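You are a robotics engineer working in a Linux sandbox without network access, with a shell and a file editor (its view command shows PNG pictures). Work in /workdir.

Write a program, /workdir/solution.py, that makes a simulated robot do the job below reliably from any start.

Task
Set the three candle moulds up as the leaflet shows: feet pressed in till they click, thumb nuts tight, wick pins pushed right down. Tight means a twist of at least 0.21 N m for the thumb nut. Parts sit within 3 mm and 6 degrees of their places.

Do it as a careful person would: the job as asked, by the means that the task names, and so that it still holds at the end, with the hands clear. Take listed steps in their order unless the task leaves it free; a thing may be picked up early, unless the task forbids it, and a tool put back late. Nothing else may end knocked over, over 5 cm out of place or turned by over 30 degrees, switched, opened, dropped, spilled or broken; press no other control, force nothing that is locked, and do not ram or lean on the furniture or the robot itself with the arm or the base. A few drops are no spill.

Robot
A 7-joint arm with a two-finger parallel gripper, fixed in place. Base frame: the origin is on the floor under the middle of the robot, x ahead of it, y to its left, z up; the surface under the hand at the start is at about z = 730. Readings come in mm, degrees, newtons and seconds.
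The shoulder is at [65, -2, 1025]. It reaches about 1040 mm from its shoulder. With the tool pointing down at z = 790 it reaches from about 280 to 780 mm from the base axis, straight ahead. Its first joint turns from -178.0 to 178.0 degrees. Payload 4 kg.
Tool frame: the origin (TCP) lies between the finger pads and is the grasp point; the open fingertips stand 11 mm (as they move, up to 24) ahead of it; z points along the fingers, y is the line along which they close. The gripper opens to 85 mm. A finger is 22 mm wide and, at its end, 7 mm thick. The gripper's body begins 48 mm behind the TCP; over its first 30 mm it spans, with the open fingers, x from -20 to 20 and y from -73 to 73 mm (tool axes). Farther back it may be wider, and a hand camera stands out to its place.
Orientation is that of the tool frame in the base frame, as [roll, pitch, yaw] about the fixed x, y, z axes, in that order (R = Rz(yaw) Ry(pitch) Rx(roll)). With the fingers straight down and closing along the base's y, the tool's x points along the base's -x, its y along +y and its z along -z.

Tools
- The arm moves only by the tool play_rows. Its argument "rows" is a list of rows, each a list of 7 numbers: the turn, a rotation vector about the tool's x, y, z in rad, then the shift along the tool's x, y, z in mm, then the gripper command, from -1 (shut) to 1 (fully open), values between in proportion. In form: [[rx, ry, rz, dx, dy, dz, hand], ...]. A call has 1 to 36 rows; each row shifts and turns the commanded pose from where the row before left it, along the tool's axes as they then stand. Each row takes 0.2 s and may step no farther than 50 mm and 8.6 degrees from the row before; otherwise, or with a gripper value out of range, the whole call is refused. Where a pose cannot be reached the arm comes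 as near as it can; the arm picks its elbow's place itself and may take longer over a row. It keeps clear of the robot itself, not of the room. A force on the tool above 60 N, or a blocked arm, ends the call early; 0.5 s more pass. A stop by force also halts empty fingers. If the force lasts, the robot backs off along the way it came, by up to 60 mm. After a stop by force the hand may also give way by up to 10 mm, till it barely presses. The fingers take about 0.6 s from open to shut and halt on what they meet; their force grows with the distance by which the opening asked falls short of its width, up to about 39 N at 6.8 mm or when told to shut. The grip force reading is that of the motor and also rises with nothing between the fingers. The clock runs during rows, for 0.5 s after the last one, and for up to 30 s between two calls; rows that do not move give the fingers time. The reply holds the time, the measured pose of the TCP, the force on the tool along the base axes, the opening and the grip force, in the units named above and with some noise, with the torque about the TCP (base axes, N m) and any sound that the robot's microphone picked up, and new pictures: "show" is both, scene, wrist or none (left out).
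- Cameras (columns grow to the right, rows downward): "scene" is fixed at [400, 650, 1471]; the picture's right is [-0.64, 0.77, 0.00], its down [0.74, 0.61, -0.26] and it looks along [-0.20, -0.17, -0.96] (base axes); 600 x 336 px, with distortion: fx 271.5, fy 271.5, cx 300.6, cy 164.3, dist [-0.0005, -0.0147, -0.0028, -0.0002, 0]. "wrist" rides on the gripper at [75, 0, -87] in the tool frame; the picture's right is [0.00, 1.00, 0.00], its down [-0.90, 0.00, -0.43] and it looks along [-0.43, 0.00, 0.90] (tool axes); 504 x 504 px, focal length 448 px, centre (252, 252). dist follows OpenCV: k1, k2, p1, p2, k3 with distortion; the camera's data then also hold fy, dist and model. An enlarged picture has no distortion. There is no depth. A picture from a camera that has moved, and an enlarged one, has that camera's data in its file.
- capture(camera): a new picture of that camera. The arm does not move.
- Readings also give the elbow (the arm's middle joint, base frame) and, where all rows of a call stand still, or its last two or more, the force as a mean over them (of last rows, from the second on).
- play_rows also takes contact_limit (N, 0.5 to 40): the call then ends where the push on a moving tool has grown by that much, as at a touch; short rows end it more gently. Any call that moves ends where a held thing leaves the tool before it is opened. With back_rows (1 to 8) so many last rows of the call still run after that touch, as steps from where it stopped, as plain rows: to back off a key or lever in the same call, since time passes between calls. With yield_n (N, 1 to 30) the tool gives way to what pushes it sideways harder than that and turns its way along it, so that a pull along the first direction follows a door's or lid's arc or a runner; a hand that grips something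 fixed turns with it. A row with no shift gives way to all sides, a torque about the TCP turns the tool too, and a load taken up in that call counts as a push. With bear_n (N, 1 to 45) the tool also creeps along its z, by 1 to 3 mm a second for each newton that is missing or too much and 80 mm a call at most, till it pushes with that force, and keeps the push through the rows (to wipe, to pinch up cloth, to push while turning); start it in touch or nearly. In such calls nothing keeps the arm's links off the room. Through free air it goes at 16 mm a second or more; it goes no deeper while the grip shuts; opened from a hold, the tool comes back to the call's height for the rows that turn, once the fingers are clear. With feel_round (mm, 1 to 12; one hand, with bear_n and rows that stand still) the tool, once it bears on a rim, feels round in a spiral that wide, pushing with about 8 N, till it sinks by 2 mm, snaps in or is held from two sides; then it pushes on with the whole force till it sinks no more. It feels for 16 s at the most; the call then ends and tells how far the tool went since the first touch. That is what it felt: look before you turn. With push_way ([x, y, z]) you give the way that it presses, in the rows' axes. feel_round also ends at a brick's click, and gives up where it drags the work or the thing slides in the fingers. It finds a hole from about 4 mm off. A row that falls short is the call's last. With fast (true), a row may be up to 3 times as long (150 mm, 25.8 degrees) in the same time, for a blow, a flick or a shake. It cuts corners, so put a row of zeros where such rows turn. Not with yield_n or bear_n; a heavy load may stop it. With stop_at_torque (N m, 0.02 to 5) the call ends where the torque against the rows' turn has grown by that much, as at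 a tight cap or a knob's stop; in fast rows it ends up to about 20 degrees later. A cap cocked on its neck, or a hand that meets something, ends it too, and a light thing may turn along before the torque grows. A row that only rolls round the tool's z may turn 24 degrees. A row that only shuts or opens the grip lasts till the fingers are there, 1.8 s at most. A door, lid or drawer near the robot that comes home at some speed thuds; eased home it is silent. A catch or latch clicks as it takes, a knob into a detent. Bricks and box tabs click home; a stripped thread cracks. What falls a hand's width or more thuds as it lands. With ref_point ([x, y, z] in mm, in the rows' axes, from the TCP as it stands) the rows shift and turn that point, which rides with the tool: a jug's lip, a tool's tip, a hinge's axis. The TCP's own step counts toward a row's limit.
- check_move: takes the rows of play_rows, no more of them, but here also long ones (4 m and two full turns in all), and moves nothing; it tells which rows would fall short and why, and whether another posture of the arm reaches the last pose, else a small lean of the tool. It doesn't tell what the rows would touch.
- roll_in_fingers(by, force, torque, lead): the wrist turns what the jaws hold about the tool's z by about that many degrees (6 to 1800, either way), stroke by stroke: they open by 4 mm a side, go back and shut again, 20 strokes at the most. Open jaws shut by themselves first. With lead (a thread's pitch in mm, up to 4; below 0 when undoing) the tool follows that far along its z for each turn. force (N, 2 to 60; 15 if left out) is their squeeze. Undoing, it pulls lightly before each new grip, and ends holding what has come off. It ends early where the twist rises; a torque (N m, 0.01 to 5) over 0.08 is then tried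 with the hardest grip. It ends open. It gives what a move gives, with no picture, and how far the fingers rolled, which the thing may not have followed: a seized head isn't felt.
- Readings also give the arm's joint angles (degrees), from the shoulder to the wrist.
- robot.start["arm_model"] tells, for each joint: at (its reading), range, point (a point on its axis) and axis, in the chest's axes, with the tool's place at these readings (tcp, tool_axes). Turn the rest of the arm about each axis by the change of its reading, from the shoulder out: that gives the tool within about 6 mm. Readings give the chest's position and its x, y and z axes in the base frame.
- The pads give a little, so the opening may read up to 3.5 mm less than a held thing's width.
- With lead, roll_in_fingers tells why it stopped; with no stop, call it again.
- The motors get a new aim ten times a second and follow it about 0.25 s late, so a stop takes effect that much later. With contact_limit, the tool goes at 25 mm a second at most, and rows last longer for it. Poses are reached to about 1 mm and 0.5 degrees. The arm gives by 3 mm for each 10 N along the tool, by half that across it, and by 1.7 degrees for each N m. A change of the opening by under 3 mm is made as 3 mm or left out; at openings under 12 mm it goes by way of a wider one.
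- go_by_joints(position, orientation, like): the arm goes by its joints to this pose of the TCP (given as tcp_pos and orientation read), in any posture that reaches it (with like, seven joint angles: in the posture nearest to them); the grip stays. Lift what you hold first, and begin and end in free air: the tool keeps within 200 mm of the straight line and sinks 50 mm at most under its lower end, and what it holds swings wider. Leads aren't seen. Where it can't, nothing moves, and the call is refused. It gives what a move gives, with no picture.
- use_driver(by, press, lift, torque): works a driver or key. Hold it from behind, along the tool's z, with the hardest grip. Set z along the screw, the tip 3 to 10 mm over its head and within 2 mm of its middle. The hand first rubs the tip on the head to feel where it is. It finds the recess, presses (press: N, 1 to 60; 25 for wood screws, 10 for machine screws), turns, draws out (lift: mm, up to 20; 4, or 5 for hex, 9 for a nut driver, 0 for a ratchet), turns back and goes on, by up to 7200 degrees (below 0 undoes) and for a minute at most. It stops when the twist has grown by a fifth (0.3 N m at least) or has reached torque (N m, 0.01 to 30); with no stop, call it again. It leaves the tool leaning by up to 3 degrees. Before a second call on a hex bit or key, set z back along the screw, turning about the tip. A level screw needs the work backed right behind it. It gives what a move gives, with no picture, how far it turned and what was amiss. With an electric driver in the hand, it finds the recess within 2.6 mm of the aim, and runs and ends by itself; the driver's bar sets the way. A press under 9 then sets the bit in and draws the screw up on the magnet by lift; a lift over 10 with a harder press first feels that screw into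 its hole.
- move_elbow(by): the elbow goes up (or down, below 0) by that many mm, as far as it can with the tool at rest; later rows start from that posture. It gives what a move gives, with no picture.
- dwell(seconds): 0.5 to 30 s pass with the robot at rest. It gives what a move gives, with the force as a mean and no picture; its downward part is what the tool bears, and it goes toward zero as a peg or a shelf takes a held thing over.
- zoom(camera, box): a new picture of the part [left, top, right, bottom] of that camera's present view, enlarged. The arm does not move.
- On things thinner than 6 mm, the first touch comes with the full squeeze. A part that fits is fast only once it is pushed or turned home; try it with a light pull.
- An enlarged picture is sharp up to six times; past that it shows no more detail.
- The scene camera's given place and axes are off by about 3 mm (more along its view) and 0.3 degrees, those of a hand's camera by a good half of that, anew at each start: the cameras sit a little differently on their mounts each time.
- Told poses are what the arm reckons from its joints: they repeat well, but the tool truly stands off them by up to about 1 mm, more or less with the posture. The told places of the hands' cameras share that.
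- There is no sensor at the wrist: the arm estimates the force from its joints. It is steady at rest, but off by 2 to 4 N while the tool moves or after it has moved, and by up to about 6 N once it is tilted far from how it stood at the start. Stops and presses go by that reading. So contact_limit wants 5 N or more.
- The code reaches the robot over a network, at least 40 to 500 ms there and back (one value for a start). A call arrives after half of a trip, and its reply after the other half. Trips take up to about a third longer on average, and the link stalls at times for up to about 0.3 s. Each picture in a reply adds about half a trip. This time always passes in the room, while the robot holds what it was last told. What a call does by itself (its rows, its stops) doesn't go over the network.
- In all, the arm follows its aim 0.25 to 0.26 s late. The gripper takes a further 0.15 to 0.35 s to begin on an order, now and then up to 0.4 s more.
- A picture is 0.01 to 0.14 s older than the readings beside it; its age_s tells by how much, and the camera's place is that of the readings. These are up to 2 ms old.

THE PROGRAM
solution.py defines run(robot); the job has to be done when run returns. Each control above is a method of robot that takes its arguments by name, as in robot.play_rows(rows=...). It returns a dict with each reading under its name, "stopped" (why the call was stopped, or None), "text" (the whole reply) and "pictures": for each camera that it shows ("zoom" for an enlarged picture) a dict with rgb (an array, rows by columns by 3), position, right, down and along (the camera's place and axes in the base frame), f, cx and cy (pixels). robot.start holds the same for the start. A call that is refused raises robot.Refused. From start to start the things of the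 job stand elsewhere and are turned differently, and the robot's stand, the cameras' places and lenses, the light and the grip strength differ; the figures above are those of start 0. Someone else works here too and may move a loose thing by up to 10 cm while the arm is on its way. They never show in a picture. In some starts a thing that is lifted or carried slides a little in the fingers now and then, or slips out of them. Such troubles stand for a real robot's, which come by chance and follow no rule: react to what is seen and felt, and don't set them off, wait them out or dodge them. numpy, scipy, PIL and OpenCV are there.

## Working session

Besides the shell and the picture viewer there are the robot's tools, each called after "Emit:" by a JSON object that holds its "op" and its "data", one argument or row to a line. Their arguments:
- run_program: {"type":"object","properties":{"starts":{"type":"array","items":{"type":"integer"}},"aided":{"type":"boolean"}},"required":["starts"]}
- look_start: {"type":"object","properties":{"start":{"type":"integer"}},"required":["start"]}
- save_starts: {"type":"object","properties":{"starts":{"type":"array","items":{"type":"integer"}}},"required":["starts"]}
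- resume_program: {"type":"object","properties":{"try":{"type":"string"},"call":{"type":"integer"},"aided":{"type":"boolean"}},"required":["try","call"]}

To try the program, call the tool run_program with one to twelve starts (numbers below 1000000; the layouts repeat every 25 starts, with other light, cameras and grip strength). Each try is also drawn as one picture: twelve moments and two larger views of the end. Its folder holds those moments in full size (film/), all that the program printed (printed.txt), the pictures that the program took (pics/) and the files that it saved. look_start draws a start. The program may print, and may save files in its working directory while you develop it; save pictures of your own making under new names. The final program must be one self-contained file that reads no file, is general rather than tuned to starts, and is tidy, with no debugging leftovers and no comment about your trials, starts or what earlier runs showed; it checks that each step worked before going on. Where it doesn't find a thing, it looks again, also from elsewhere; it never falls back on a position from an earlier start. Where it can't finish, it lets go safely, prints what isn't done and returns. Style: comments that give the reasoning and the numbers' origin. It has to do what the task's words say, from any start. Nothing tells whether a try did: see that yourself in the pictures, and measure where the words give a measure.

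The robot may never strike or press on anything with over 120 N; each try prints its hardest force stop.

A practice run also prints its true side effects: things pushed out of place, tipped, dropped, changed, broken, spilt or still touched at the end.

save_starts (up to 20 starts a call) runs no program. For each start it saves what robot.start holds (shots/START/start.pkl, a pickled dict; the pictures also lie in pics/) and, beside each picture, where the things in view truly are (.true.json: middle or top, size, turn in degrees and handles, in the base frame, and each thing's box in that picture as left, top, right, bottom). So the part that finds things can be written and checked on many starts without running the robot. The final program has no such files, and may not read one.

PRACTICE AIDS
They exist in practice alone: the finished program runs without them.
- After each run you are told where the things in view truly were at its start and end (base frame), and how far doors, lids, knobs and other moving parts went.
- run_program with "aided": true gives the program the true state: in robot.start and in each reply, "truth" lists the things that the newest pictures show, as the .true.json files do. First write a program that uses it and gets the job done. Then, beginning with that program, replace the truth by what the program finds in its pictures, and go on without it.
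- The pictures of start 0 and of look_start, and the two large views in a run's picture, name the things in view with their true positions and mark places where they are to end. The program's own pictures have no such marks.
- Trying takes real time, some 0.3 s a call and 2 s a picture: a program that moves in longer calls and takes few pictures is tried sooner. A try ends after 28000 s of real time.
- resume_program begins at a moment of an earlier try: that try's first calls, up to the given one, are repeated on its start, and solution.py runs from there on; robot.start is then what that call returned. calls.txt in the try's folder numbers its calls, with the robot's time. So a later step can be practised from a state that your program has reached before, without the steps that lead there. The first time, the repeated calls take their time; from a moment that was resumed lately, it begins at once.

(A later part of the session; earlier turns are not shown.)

```bash
cd /workdir && wc -l src/*.py && cat src/a_shapes.py
```

```text
  246 src/a_shapes.py
  211 src/b_vision.py
  210 src/c_arm.py
  275 src/d_scene.py
  238 src/e_search.py
  540 src/f_job.py
 1720 total
"""Sets up the candle mould set as its leaflet shows: feet, tubes, bridge, thumb nuts, wick pins.

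Every part has a known shape, whose edges are fitted to pictures of the hand's camera. A part is
measured where it lies, again in the fingers, and its place is measured just before it goes in.
Parts that lie on their side, lean, or are too far off for an upright hand are first stood on a
free spot of the board. Units are mm, degrees and newtons; a pose is a 4 x 4 matrix in the base
frame.
"""
import itertools
import re
from contextlib import suppress
from functools import cached_property, partial
from typing import NamedTuple

import cv2
import numpy as np
from scipy import ndimage
from scipy.spatial import cKDTree
from scipy.spatial.transform import Rotation

# ------------------------------------------------------------------------------------------------
# Poses
# ------------------------------------------------------------------------------------------------

UP = np.array([0.0, 0.0, 1.0])
EYE = np.eye(3)
DOWN = np.diag([1.0, -1.0, -1.0])   # the tool pointing down, its camera on the +x side


def first(items):
    return items[0]


def unit(v):
    return v / np.maximum(np.linalg.norm(v, axis=-1, keepdims=True), 1e-9)


def wrap(angle):
    return (angle + 180) % 360 - 180


def turn(axis, angle):
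    """Rotation matrix about an axis (a vector, or 0, 1, 2 for x, y, z)."""
    axis = EYE[axis] if isinstance(axis, int) else unit(np.asarray(axis, float))
    return cv2.Rodrigues(axis * np.radians(angle))[0]


def pose(place=(0, 0, 0), axes=EYE):
    T = np.eye(4)
    T[:3, :3], T[:3, 3] = axes, place
    return T


def inverse(T):
    return pose(-T[:3, :3].T @ T[:3, 3], T[:3, :3].T)


def apply(T, points):
    return np.asarray(points) @ T[:3, :3].T + T[:3, 3]


def shifted(T, by):
    return pose(T[:3, 3] + by, T[:3, :3])


def backed(T, by):
    return shifted(T, -by * T[:3, 2])


def turned(T, R, about):
    return pose(R @ (T[:3, 3] - about) + about, R @ T[:3, :3])


def angle_between(a, b):
    return np.degrees(np.arccos(np.clip(unit(a) @ unit(b), -1, 1)))


def distance(A, B):
    return np.linalg.norm(A[:3, 3] - B[:3, 3])


def turn_between(A, B):
    return np.degrees(np.arccos(np.clip((np.trace(A[:3, :3].T @ B[:3, :3]) - 1) / 2, -1, 1)))


def heading(v):
    return np.degrees(np.arctan2(v[1], v[0]))


def swing(a, b):
    """The smallest rotation that takes direction a to direction b."""
    axis = np.cross(a, b)
    return turn(axis if np.linalg.norm(axis) > 1e-9 else 0, angle_between(a, b))


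def levelled(T, z):
    return pose([*T[:2, 3], z], turn(2, heading(T[:3, 0])))


def grid(T, half, step):
    """Points that fill a rectangle with these half sides, round the origin of the frame T."""
    x, y = (np.arange(-h, h + 0.01, step) for h in np.broadcast_to(half, 2))
    return apply(T, np.stack(np.meshgrid(x, y, [0.0], indexing="ij"), axis=-1).reshape(-1, 3))


# ------------------------------------------------------------------------------------------------
# Shapes. All sizes were measured in enlarged pictures of the parts, to about 0.2 mm. A shape's
# origin is the middle of its underside, as it stands in the finished set.
# ------------------------------------------------------------------------------------------------

TABLE_Z = 730.0
BOARD_THICK = 9.0
BOARD_Z = TABLE_Z + BOARD_THICK
BOARD_HALF = np.array([290.0, 170.0])
PLATE_HALF = np.array([137.0, 39.8])
PLATE_THICK = 12.0
SEAT_HIGH = 6.0
FLANGE_HIGH = 17.0
FOOT_HIGH = 28.0
TUBE_LONG = 80.0
POST_X = 124.0
POST_TOP = 140.3
BRIDGE_THICK = 14.0
BRIDGE_Z = PLATE_THICK + FLANGE_HIGH + TUBE_LONG    # the bridge lies on the tubes
NUT_HIGH = 16.0
THREAD_LEAD = 1.25                                  # the posts are M8
PIN_ROD = 100.0
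PIN_LONG = 121.0
HOLDER_HIGH = 40.0
HOLDER_PLACE = (0, 134, BOARD_THICK)                # the pins' holder is fixed to the board
HOLDER_HOLES = (-60, 0, 60)
ROUND = 32                                          # sides that stand for a circle

# For each mould: its sides, half its flange's width, and its seat's place along the plate.
MOULDS = {"square": (4, 24.5, -75.0), "round": (ROUND, 27.0, 0.0), "six-sided": (6, 26.5, 75.0)}


def lathe(sides, profile, creases=(), ribs=(), x=0.0, stretch=(1, 1)):
    """Faces and edges of a many-sided body with this profile of (half width, height) pairs.

    The rings listed in creases, and the corners along the stretches listed in ribs, always show
    in a picture. Other edges have too little contrast, and count only where they form an outline.
    """
    a = 2 * np.pi * (np.arange(sides) + (0.5 if sides == 4 else 0)) / sides
    ring = np.c_[np.cos(a), np.sin(a)] / np.cos(np.pi / sides) * stretch
    V = np.array([np.c_[ring * r + [x, 0], np.full(sides, z)] for r, z in profile])
    W = np.roll(V, -1, axis=1)
    faces = np.stack([V[:-1], W[:-1], W[1:], V[1:]], axis=2)
    N = unit(np.cross(faces[:, :, 2] - faces[:, :, 0], faces[:, :, 3] - faces[:, :, 1]))
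    edges = [(V[i, k], W[i, k], N[i - 1, k], N[i, k], i in creases)
             for i in range(1, len(profile) - 1) for k in range(sides)]
    edges += [(V[i, k], V[i + 1, k], N[i, k - 1], N[i, k], i in ribs and sides <= 6)
              for i in range(len(profile) - 1) for k in range(sides)]
    return faces.reshape(-1, 4, 3), [e for e in edges if e[2] @ e[3] < 0.9999]


def block(half, high, **marks):
    return lathe(4, [(0, 0), (1, 0), (1, high), (0, high)], stretch=half, **marks)


def hole(radius, x, z, side):
    """The mouth of a hole in a face at height z that looks up (side 1) or down (side -1)."""
    profile = [(radius + 0.1, z), (radius, z), (radius, z - 0.1 * side)][::side]
    return lathe(16, profile, creases=[1], x=x)


def face_points(face, gap):
    a, b, c, d = face
    u = np.linspace(0, 1, 2 + int(max(np.linalg.norm([b - a, c - d], axis=1)) / gap))[:, None, None]
    v = np.linspace(0, 1, 2 + int(np.linalg.norm(d - a) / gap))[:, None]
    return ((a + u * (b - a)) * (1 - v) + (d + u * (c - d)) * v).reshape(-1, 3)


def thinned(points, cell):
    """One point for each cube of this size: the one farthest out from the points' middle."""
    points = points[np.argsort(-np.linalg.norm(points - points.mean(axis=0), axis=1))]
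    return points[np.unique(np.round(points / cell), axis=0, return_index=True)[1]]


class Shape:
    """Faces that hide things, points along the edges, and a cloud of points on the surface."""

    def __init__(self, pieces, gap=2.0):
        self.pieces = pieces
        self.faces = np.concatenate([faces for faces, _ in pieces])
        a, b, n1, n2, crease = map(np.array, zip(*[e for _, edges in pieces for e in edges]))
        counts = np.maximum(1, np.round(np.linalg.norm(b - a, axis=1) / gap)).astype(int)
        i = np.repeat(np.arange(len(a)), counts)
        t = np.concatenate([(np.arange(n) + 0.5) / n for n in counts])
        self.points = a[i] + t[:, None] * (b - a)[i]
        self.tangents, self.crease = unit(b - a)[i], crease[i]
        self.normals = n1[i], n2[i]
        corners = self.faces.reshape(-1, 3)
        self.low, self.high = corners.min(axis=0), corners.max(axis=0)
        self.middle = (self.low + self.high) / 2
        self.radius = np.linalg.norm(corners - self.middle, axis=1).max()
        self.cloud = thinned(np.concatenate([face_points(face, 3) for face in self.faces]), 4)


def joined(members):
    """One shape made of several, each given with its pose."""
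    return Shape([(apply(T, faces), [(*apply(T, [a, b]), T[:3, :3] @ n1, T[:3, :3] @ n2, crease)
                                     for a, b, n1, n2, crease in edges])
                  for shape, T in members for faces, edges in shape.pieces], gap=2.5)


def foot_shape(sides, r):
    spigot = r - 6.5
    return Shape([lathe(sides, [(0, 0), (r - 0.8, 0), (r, 0.8), (r, FLANGE_HIGH),
                                (spigot, FLANGE_HIGH), (spigot, 23.9), (spigot - 2.5, FOOT_HIGH),
                                (12, FOOT_HIGH), (2.55, 16.6), (2.55, 0), (3, 0)],
                        creases=[3, 4, 6, 7, 8, 9], ribs=[2])])


def tube_shape(sides, r):
    outer, inner = r - 3, r - 6
    return Shape([lathe(sides, [(inner, 1), (inner, 0), (outer, 0), (outer, TUBE_LONG),
                                (inner, TUBE_LONG), (inner, 1)], creases=[1, 2, 3, 4], ribs=[2])])


def plate_shape():
    z, top = PLATE_THICK, PLATE_THICK + SEAT_HIGH
    seats = [lathe(sides, [(r + 4, z), (r + 3.6, z), (r + 3.6, top), (r + 3.1, top),
                           (r + 0.6, top - 2.3), (r + 0.6, z), (r, z)], creases=[1, 5], x=x)
             for sides, r, x in MOULDS.values()]
    posts = [lathe(16, [(3.85, z), (3.85, POST_TOP - 0.9), (3, POST_TOP), (0, POST_TOP)],
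                   creases=[2], x=x) for x in (-POST_X, POST_X)]
    return Shape(seats + posts + [block(PLATE_HALF, z - 0.5)], gap=3)


def bridge_shape():
    holes = [(4.25, -POST_X), (4.25, POST_X)] + [(2.1, x) for _, _, x in MOULDS.values()]
    return Shape([block((137.5, 12), BRIDGE_THICK, creases=[1, 2])]
                 + [hole(r, x, z, side) for r, x in holes
                    for z, side in ((BRIDGE_THICK, 1), (0, -1))], gap=3)


PLATE = plate_shape()
BRIDGE = bridge_shape()
BOARD = Shape([block(BOARD_HALF, BOARD_THICK)], gap=8)
HOLDER = Shape([block((85, 15), HOLDER_HIGH)], gap=3)
NUT = Shape([lathe(12, [(4.4, 1), (4.4, 0), (8.2, 0), (8.2, 5.8), (14.5, 5.8), (14.5, 15),
                        (13.5, NUT_HIGH), (4.4, NUT_HIGH), (4.4, 1)], creases=[1, 2, 6, 7])],
            gap=1.5)
PIN = Shape([lathe(24, [(0, 0), (2, 0), (2, PIN_ROD), (5.8, PIN_ROD), (7.4, 101),
                        (7.4, 116.5), (5, PIN_LONG), (0, PIN_LONG)], creases=[6])])
```

```bash
cd /workdir && cat src/f_job.py
```

```text
# ------------------------------------------------------------------------------------------------
# The job
# ------------------------------------------------------------------------------------------------

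TIGHT = 0.35    # N m. The task asks for 0.21; the twist reads to about 0.1, and the pads slip at 0.5


class Job:
    def __init__(self, robot):
        self.arm, self.scene = Arm(robot), Scene()
        self.held = self.in_hand = None     # the part in the fingers, and its pose in the tool
        self.tight = False

    # Moving and looking -------------------------------------------------------------------------

    def check(self):
        """Raises Trouble if the last move was stopped, or has lost the part."""
        if self.held and self.arm.width < self.held.width - 6:
            raise Trouble(f"the {self.held.name} slipped out")
        if self.arm.stopped:
            raise Trouble(self.arm.stopped)

    def travel(self, goal):
        arm = self.arm
        load = self.held and (self.in_hand, self.held.box)
        arm.follow(Room(self.scene, self.held).route(arm.tool, arm.roll, goal, arm.width, load))
        self.check()
        if distance(arm.tool, goal) > 10 or turn_between(arm.tool, goal) > 5:
            raise FellShort("the arm fell short")

    def look_down(self, point):
        self.travel(overview(point))
        return self.arm.look()

    def look_twice(self, point):
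        """Two views from above, 170 mm apart, so that they tell heights as well."""
        aside = 85 * unit(np.cross(UP, point - SHOULDER))
        return [self.look_down(point + way * aside) for way in (-1, 1)]

    def behind_others(self, views, part):
        """The views, told what may hide this part in them."""
        for view in views:
            view.cover = np.r_[view.hand, self.scene.faces(part)]
        return views

    # Finding things -----------------------------------------------------------------------------

    def find_plate(self, leads):
        """Looks at these points in turn till the plate shows, then makes sure from right above."""
        scene = self.scene
        for point in leads:
            for needed, half in ((0.38, 230), (0.6, 40)):
                views = [self.look_down(point)]
                merit, plate = find_flat(scene.assembly, views, grid(pose([*point[:2], BOARD_Z]),
                                                                    half, 6), range(0, 180, 4))
                if merit < needed:
                    break
                point = plate[:3, 3]
            else:
                return scene.move_plate(plate)
        raise Trouble("the base plate is not to be seen")

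    def survey(self):
        """Views of the board and 130 mm round it, in which each spot shows at least twice."""
        path = [(x, -150) for x in (-300, -100, 110, 320)] + [(x, 140) for x in (320, 110, -100, -300)]
        return [self.look_down(apply(self.scene.plate, [x, y, 0])) for x, y in path]

    def take_stock(self):
        """Finds the plate, the board, every part and the other things, and calibrates the camera."""
        arm, scene = self.arm, self.scene
        arm.shift(max(CLEAR_Z - arm.tool[2, 3], 0) * UP)
        ahead = heading(arm.tool[:3, 3] - SHOULDER)
        self.find_plate([SHOULDER + turn(2, angle) @ [570, 0, 0] for angle in
                         sorted(range(-90, 120, 26), key=lambda angle: abs(angle - ahead))])
        views = self.survey()
        middle, close = scene.plate[:3, 3], []
        for twist in (135, 45, -45, -135):      # the fingertips pass 25 mm over the posts
            self.travel(pose(middle + (POST_TOP + 36) * UP,
                             turn(2, heading(middle - SHOULDER) + twist) @ DOWN))
            close.append(arm.look())
        # End for end, only the plate's outer seats differ. All these views together settle that.
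        fits = []
        for yaw in (0, 180):
            mount, plate = calibrate(views + close, scene.plate @ pose(axes=turn(2, yaw)))
            fits.append((agreement(PLATE, plate, views + close)[0], mount, plate))
        _, arm.mount, plate = max(fits, key=first)
        scene.plate = levelled(plate, BOARD_Z)
        for view in views:
            view.camera = view.told @ arm.mount

        yaw = heading(plate[:3, 0])
        merit, board = find_flat(BOARD, views, grid(levelled(plate, TABLE_Z), 110, 5),
                                 yaw + np.arange(-12, 12.1, 1))
        if merit < 0.4:
            raise Trouble("the board is not to be seen")
        if board[:3, 1] @ (middle - SHOULDER) < 0:      # the holder is on the far side
            board = board @ pose(axes=turn(2, 180))
        scene.board, scene.holder = board, board @ pose(HOLDER_PLACE)
        points = grid(board, BOARD_HALF + 30, 10)
        scene.grey = usual_tint(views, points[scene.ground(points, -8) > TABLE_Z])
        scene.table_tint = usual_tint(views, points[scene.ground(points, 8) == TABLE_Z])
        self.find_parts(scene.parts, views)
        scene.clutter = find_clutter(views, scene)

    def find_parts(self, parts, views):
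        """Finds these parts in a survey. The plain ones come first, and then can't mislead."""
        scene, unsure = self.scene, []
        spots = grid(scene.board @ pose([0, 40, 0]), BOARD_HALF + [160, 95], 4)
        for part in sorted(parts, key=lambda part: (part.tint is None, -part.sides)):
            fits = find_part(part, self.behind_others(views, part), scene, spots, scene.haunts(part))
            if fits and fits[0][0] >= SURE:
                part.T = fits[0][1]
            else:
                unsure.append((part, [apply(T, part.hold) for _, T in fits]))
        for part, leads in unsure:
            others = cKDTree(scene.faces().mean(axis=1))
            leads = [point for i, point in enumerate(leads) if others.query(point)[0] > 22
                     and all(np.linalg.norm(point - earlier) > 50 for earlier in leads[:i])]
            self.find_near(part, leads[:4], 50)

    def find_near(self, part, points, half):
        """Takes a closer look round each of these points, till the part is found for sure."""
        best = LIKELY, None
        for point in points:
            views = self.behind_others(self.look_twice(point), part)
            best = max([best] + find_part(part, views, self.scene, grid(pose(point), half, 4),
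                                          self.scene.haunts(part)), key=first)
            if best[0] >= SURE:
                break
        part.T = best[1]

    def find_again(self, part, point):
        """A part has been moved, has slipped, or wasn't where it seemed to be."""
        if point is not None:
            self.find_near(part, [point], 140)
        if part.T is None:
            self.find_parts([part], self.survey())
        if part.T is None:
            raise Trouble(f"the {part.name} is not to be seen")

    def measure_plate(self, views):
        """The plate is loose and creeps when it is touched, so it is measured before each use."""
        scene = self.scene
        plate = fit(scene.assembly, scene.plate, views, (3, 3, 0.5, 0.01, 0.01, 2))
        if agreement(scene.assembly, plate, views)[0] < 0.45:
            raise PlateMoved("the base plate has moved")
        # A slight error in the camera's height is kept in the pose, as it holds for the parts too.
        scene.move_plate(levelled(plate, np.clip(plate[2, 3], BOARD_Z - 1.5, BOARD_Z + 1.5)))

    def measure_held(self, views):
        """A part turns to the pads as they shut, and may slide between them on the way."""
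        arm, part = self.arm, self.held
        expected = arm.tool @ self.in_hand
        along, closing = expected[:3, 2], arm.tool[:3, 1]
        aside = unit(np.cross(closing, along))
        axes = np.c_[aside, np.cross(along, aside), along]
        # One camera hardly tells how far off a thin pin is; but a pin only slides along itself.
        thin = part.kind == "pin"
        doubt = (0.5 if thin else 3, 0.5, 3, 1, 5, 0.01 if part.sides == ROUND else 3)

        def fitted(T):
            T = fit(part.shape, T, views, doubt, axes=axes, about=part.hold)
            return agreement(part.shape, T, views)[0], T

        merit, T = fitted(expected)
        if merit < 0.8:
            slides = [axes @ [x, 0, z] for x in ([0] if thin else [0, -4, 4]) for z in range(-12, 7, 3)]
            guesses = [shifted(expected, slide) for slide in slides]
            guesses += [] if thin else [climb(part.shape, expected, views, part.hold)]
            better = max(map(fitted, guesses), key=first)
            if better[0] > merit + 0.05:
                merit, T = better
        if merit < 0.4:
            raise Trouble(f"the {part.name} doesn't show in the fingers")
        self.in_hand = inverse(arm.tool) @ part.like(T, arm.tool @ self.in_hand)
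        for view in views:
            view.cover = np.r_[view.hand, apply(T, part.shape.faces)]

    # Taking and setting down --------------------------------------------------------------------

    def choose(self, part):
        """A grasp for the part, and the poses to set it down in first, if that is better or needed."""
        room = Room(self.scene, part)
        rise = part.entry - part.rest + 20
        taking, setting, T, grasp = room.plan(part, self.scene.places(part), rise, True)
        cost, spots = taking + setting, None
        if part.kind != "pin" and cost > USUAL_COST[part.kind] + 5:
            # The hand can turn a part by about 110 degrees in one go. So one that is upside down
            # goes onto its side first, and where there is no room for that, it is moved as it is.
            for tilt in (0, 90, 180):
                free = room.free_spots(part, tilt)
                staged = room.plan(part, free, 20, False)
                if staged[0] + USUAL_COST[part.kind] + 4 < cost and staged[1] < np.inf:
                    cost, T, grasp, spots = 0, *staged[2:], free
                if cost < np.inf:
                    break
        if cost == np.inf:
            raise Trouble(f"there is no room to take the {part.name}")
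        part.T = T
        return grasp, spots

    def take(self, part):
        """Picks a part up. Returns the poses to stand it in, or None if it can go to its place."""
        arm, scene = self.arm, self.scene
        needed = 0.5
        for _ in range(5):
            grasp, spots = self.choose(part)
            part.failed.append(part.T @ grasp.T)
            arm.grip(grasp.width + PLAY)
            self.travel(backed(part.T @ grasp.T, GATE))
            merit, T = measure(part, part.T, self.behind_others([arm.look()], part), scene)
            if merit < needed:
                before = apply(part.T, part.hold)
                self.find_again(part, before)
                if np.linalg.norm(apply(part.T, part.hold) - before) < 3:
                    needed = 0.3    # it is there, but shows badly from so near
                part.failed.pop()
                continue
            part.T = part.like(T, part.T)
            goal = part.T @ grasp.T
            if (distance(backed(goal, GATE), arm.tool) < 15
                    and Room(scene, part).cost(goal, grasp.width, LIFT) < np.inf):
                break
            part.failed.pop()
        else:
            raise Trouble(f"the {part.name} can't be made out")
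        for by in (35, 22):
            arm.line(backed(goal, by))
        arm.line(goal, contact_limit=10)
        self.check()
        arm.shift((goal[:3, 3] - arm.tool[:3, 3]) * 0.7)
        arm.grip(0)
        if not -4.5 < arm.width - grasp.width < 3 and not -4.5 < arm.width - part.width < 3:
            raise Trouble(f"the fingers didn't get the {part.name}")
        self.held, self.in_hand = part, inverse(grasp.T)
        arm.shift(LIFT * UP, step=10)
        self.check()
        part.failed.pop()
        return spots

    def hover(self, spots, rise):
        """Carries the held part to this height over the handiest of these poses, and returns that."""
        G = inverse(self.in_hand)
        room = Room(self.scene, self.held)
        spot = room.best_spot(G, max(self.arm.width, self.held.width), spots, rise - 12)[1]
        if spot is None:
            raise Trouble(f"there is no room to set the {self.held.name} down")
        self.travel(from_course(within_stretch(to_course(shifted(spot, rise * UP) @ G), LONGEST - 4)))
        return spot

    def let_go(self):
        arm, part = self.arm, self.held
        part.T, self.held = arm.tool @ self.in_hand, None
        arm.grip(max(arm.width, part.width) + PLAY)
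        arm.line(backed(arm.tool, GATE))

    def stand_up(self, spots):
        """Sets the held part down on the board."""
        arm = self.arm
        spot = self.hover(spots, 32)
        self.measure_held([arm.look()])
        arm.line(shifted(spot, 5 * UP) @ inverse(self.in_hand))
        self.check()
        arm.shift(-9 * UP, step=2, contact_limit=5)
        self.let_go()

    # Fitting parts ------------------------------------------------------------------------------

    def sight(self):
        """Measures the held part and its place in one picture, so that the camera's errors cancel.

        Returns the frame in which the place is given. A pin's hole is small, and is in the bridge,
        which has play on the posts; so it is measured itself, in an enlarged picture as well.
        """
        arm, scene = self.arm, self.scene
        views = [arm.look()]
        if self.held.kind == "pin":
            views.append(arm.look(apply(arm.tool @ self.in_hand, -4 * UP)))
        self.measure_held(views)
        self.measure_plate(views[:1])
        if self.held.kind != "pin":
            return scene.plate
        bridge, = scene.of_kind("bridge")
        bridge.T = fit(BRIDGE, bridge.T, views, (1, 1, 0.3, 0.01, 0.01, 1))
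        return bridge.like(bridge.T, scene.plate) @ inverse(bridge.place)

    def put_in(self, part):
        """Lowers the held part into its place, as far as it goes with a light push, and lets go."""
        arm, scene = self.arm, self.scene
        spot = self.hover(scene.places(part), part.entry - part.rest + 32)
        place = inverse(scene.plate) @ shifted(spot, -part.rest * UP)
        arm.sounds.clear()
        # A pin that is held may jam at its foot's hole; let go there, it finds its own way in.
        enough = 25 if part.kind == "pin" else part.rest + 2
        for _ in range(4):
            for heights in ((24, 18, 13), (10, 7, 4.5, 2)):
                goal = self.sight() @ place @ inverse(self.in_hand)
                arm.glide(shifted(goal, part.entry * UP), heights)
                self.check()
            # The arm gives by 3 mm for each 10 N, so the moves aim well below the place.
            aim = self.lowest(goal) if part.kind == "foot" else -10
            for limit in (6, 14):
                arm.shift((goal[2, 3] + aim - arm.tool[2, 3]) * UP, step=2, contact_limit=limit)
                height = arm.tool[2, 3] - goal[2, 3]
                if not enough < height < part.entry - 1:
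                    break
            if height <= enough and arm.width > part.width - 6:
                return self.let_go()
            arm.shift((part.entry + 30 - height) * UP, step=10)
            self.check()
        raise Trouble(f"the {part.name} doesn't go in")

    def lowest(self, goal):
        """How far above goal the hand has to stop, to keep 3 mm from a seat's rim and the posts."""
        room, boxes = Room(self.scene, self.held), hand_boxes(self.arm.width)
        return next((height for height in np.arange(0, self.held.rest, 0.5)
                     if min(room.gaps(shifted(goal, height * UP), boxes)) >= 3), self.held.rest)

    def inspect(self, part):
        """Measures a part on the plate from where the hand is. Returns its height over its place."""
        scene = self.scene
        scene.mark(part, False)
        view = self.arm.look()
        view.cover = np.r_[view.hand, apply(part.T, part.shape.faces)]
        self.measure_plate([view])
        place = part.like(scene.plate @ part.place, part.T)
        doubt = (1, 1, 3, 2, 2, 0.01 if part.sides == ROUND else 8)
        self.behind_others([view], part)
        # It may have stayed where it was let go, or have dropped from there.
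        heights = np.arange(max(part.T[2, 3], place[2, 3]), place[2, 3] - 1.5, -2.5)
        fits = [fit(part.shape, pose([*place[:2, 3], z], part.T[:3, :3]), [view], doubt)
                for z in heights]
        share, T = max(((agreement(part.shape, T, [view])[0], T) for T in fits), key=first)
        off = apply(inverse(place) @ T, part.hold) - part.hold
        if (share < 0.45 or np.hypot(*off[:2]) > 2.5 or angle_between(T[:3, 2], UP) > 7
                or off[2] > (27 if part.kind == "pin" else part.rest + 2.5)):
            raise Trouble(f"the {part.name} doesn't sit in its place")
        part.T = levelled(T, place[2, 3] + (max(off[2], 0) if part.rest else 0))
        scene.mark(part, True)
        return off[2]

    def press(self, part, opening, forces):
        """Presses on a part's top with the fingertips, harder each time, till it clicks.

        Returns how far above its place the part was felt to stand.
        """
        arm, scene = self.arm, self.scene
        above = part.T[2, 3] - (scene.plate @ part.place)[2, 3]
        arm.grip(opening)
        G = pose((part.shape.high[2] + fingertip(opening)) * UP, DOWN)
        spots = [shifted(part.T @ spin, -above * UP) for spin in part.turns]
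        spot = Room(scene, part).best_spot(G, max(opening - PLAY, 0), spots, above + 10)[1]
        if spot is None:
            raise Trouble(f"there is no room to press the {part.name}")
        goal = spot @ G
        self.travel(shifted(goal, (above + 22) * UP))
        arm.glide(goal, above + np.array([14, 9, 5]))
        for force in forces:
            arm.shift((goal[2, 3] - 5 - force - arm.tool[2, 3]) * UP, step=2, contact_limit=force)
            if "snap" in arm.sounds:
                break
        height = arm.tool[2, 3] - goal[2, 3]
        part.T = shifted(part.T, (max(height, 0) - above) * UP)
        arm.line(shifted(goal, 50 * UP))
        arm.grip(part.width + PLAY)
        return height

    def install(self, part):
        """One try at getting a part from where it lies into its place."""
        for _ in range(6):
            spots = self.take(part)
            if spots is None:
                break
            self.stand_up(spots)
        else:
            raise Trouble(f"the {part.name} doesn't stand up")
        self.put_in(part)
        self.inspect(part)

    def seat(self, part):
        """Presses a foot in till it clicks, or a pin right down, or runs a nut down its thread."""
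        arm, scene = self.arm, self.scene
        if part.kind == "foot":
            # It clicks at about 20 N. The fingertips stand on its top ring, 12 mm from its axis.
            for _ in range(3):
                if "snap" in arm.sounds:
                    return
                self.press(part, 24, (15, 25, 33))
                self.inspect(part)
            raise Trouble(f"the {part.name} doesn't click")
        if part.kind == "pin":
            # The pads give by about 1 mm. A pin that isn't felt at all is not in its hole.
            if not any(-2.5 < self.press(part, 0, (force,)) < 1 for force in (12, 25)):
                scene.mark(part, False)
                raise Trouble("the wick pin doesn't go right down")
            scene.mark(part, True)
        if part.kind == "nut":
            self.run_down(part)

    # The thumb nuts -----------------------------------------------------------------------------

    def over_nut(self, nut):
        """Brings the open hand upright over a nut on its post. Returns the gap under the nut."""
        arm = self.arm
        twist = heading(nut.T[:3, 3] - SHOULDER)
        goal = pose(nut.T[:3, 3] + (6.5 + fingertip(nut.width) + 20) * UP, turn(2, twist) @ DOWN)
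        arm.grip(nut.width + PLAY + 6)
        if np.linalg.norm((goal - arm.tool)[:2, 3]) < 5:
            arm.shift(goal[:3, 3] - arm.tool[:3, 3])
        self.travel(goal)
        return self.inspect(nut)

    def turn_nut(self, nut, **options):
        """Turns the nut under the hand. The fingertips stay 6.5 mm above its underside."""
        arm = self.arm
        middle = apply(self.scene.plate @ nut.place, [0, 0, 0])
        middle[2] = nut.T[2, 3] + 6.5 + fingertip(nut.width)
        arm.glide(pose(middle, turn(2, heading(arm.tool[:3, 0])) @ DOWN), (14, 9, 4, 0))
        self.check()
        before = arm.tool[2, 3]
        why = arm.roll_fingers(**options)
        nut.T = shifted(nut.T, (arm.tool[2, 3] - before) * UP)
        return "twist" in why

    def run_down(self, nut):
        """Runs a nut down to 0.8 mm over the bridge, which is twice what the gap is measured to."""
        for _ in range(8):
            gap = self.over_nut(nut)
            if gap < 1.15:
                return
            self.turn_nut(nut, by=min((gap - 0.8) / THREAD_LEAD * 360, 750), torque=0.08)
        raise Trouble("the thumb nut doesn't run down its thread")

    def tighten(self):
        """Tightens both nuts evenly.

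        The bridge is a lever on the outer tubes: a nut that is run down alone lifts the far end
        eight times as much, and loads one tube's edge. So each nut is first run down to a light
        touch, the first is eased off again to let the bridge lie flat, and only then are they
        tightened by turns, till neither gives any more.
        """
        one, other = self.scene.of_kind("nut")[::-1]

        def turned_to(nut, torque):
            for _ in range(3):
                self.over_nut(nut)
                if self.turn_nut(nut, by=450, torque=torque):
                    return
            raise Trouble("a thumb nut doesn't get tight")

        turned_to(one, 0.05)
        self.over_nut(one)
        self.turn_nut(one, by=-70)
        for nut, torque in ((other, 0.05), (one, 0.2), (other, TIGHT), (one, TIGHT), (other, TIGHT)):
            turned_to(nut, torque)
        self.over_nut(other)
        self.tight = True

    # The whole ----------------------------------------------------------------------------------

    def recover(self, part, trouble):
        """Gets the hand free and empty after a mishap, and finds out where things are now."""
        arm, scene = self.arm, self.scene
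        print(f"Trouble: {trouble}")
        where = None if part.T is None else apply(part.T, part.hold)
        if self.held and arm.width < part.width - 6:
            self.held, where = None, arm.tool[:3, 3]
        if not self.held:
            arm.grip(max(arm.width, part.width + PLAY))
            if arm.tool[2, 3] < 950:
                arm.line(backed(arm.tool, 40))
        if isinstance(trouble, FellShort):
            arm.shift(max(CLEAR_Z - arm.tool[2, 3], 0) * UP)
            if arm.tool[2, 3] > 980:    # on that way the tool may sink by 50 mm
                arm.untangle()
        if isinstance(trouble, PlateMoved):
            self.find_plate([scene.plate[:3, 3]] * 2)
        if self.held and part.kind != "pin":
            self.stand_up(Room(scene, part).free_spots(part))
        elif not self.held and not part.placed:
            self.find_again(part, where)

    def attend_to(self, part, step):
        """Does a step, and tries again after mishaps."""
        trouble = None
        for _ in range(7):
            try:
                if trouble:
                    self.recover(part, trouble)
                return step()
            except (Trouble, self.arm.robot.Refused) as new:
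                trouble = new
        raise Trouble(str(trouble))

    def finish(self, part):
        if self.held:
            self.put_in(part)
            self.inspect(part)
        elif not part.placed:
            if part.T is None:
                self.find_again(part, None)
            self.install(part)
        self.seat(part)
        part.done = True

    def work(self):
        scene = self.scene
        self.take_stock()
        for part in scene.parts:
            if part.kind == "pin" and not self.tight:
                self.attend_to(scene.of_kind("nut")[0], self.tighten)
            if not part.done:
                self.attend_to(part, partial(self.finish, part))

    def withdraw(self):
        """Sets down what the hand still holds, and raises it well above everything."""
        arm = self.arm
        if self.held:
            with suppress(Trouble):
                self.stand_up(Room(self.scene, self.held).free_spots(self.held))
        if self.held:
            arm.shift((TABLE_Z - arm.tool[2, 3]) * UP, step=5, contact_limit=5)
            self.let_go()
        arm.follow(steps_between(to_course(arm.tool, arm.roll), within_stretch(to_course(
            shifted(arm.tool, max(CLEAR_Z - arm.tool[2, 3], 0) * UP), arm.roll))))


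def run(robot):
    job = Job(robot)
    try:
        job.work()
    except (Trouble, robot.Refused) as trouble:
        print(f"Giving up: {trouble}.")
    with suppress(robot.Refused):
        job.withdraw()
    left = [f"fit the {part.name}" for part in job.scene.parts if not part.done]
    left += [] if job.tight else ["tighten the thumb nuts"]
    print(f"Not done: {', '.join(left)}." if left else "The moulds are set up.")
```

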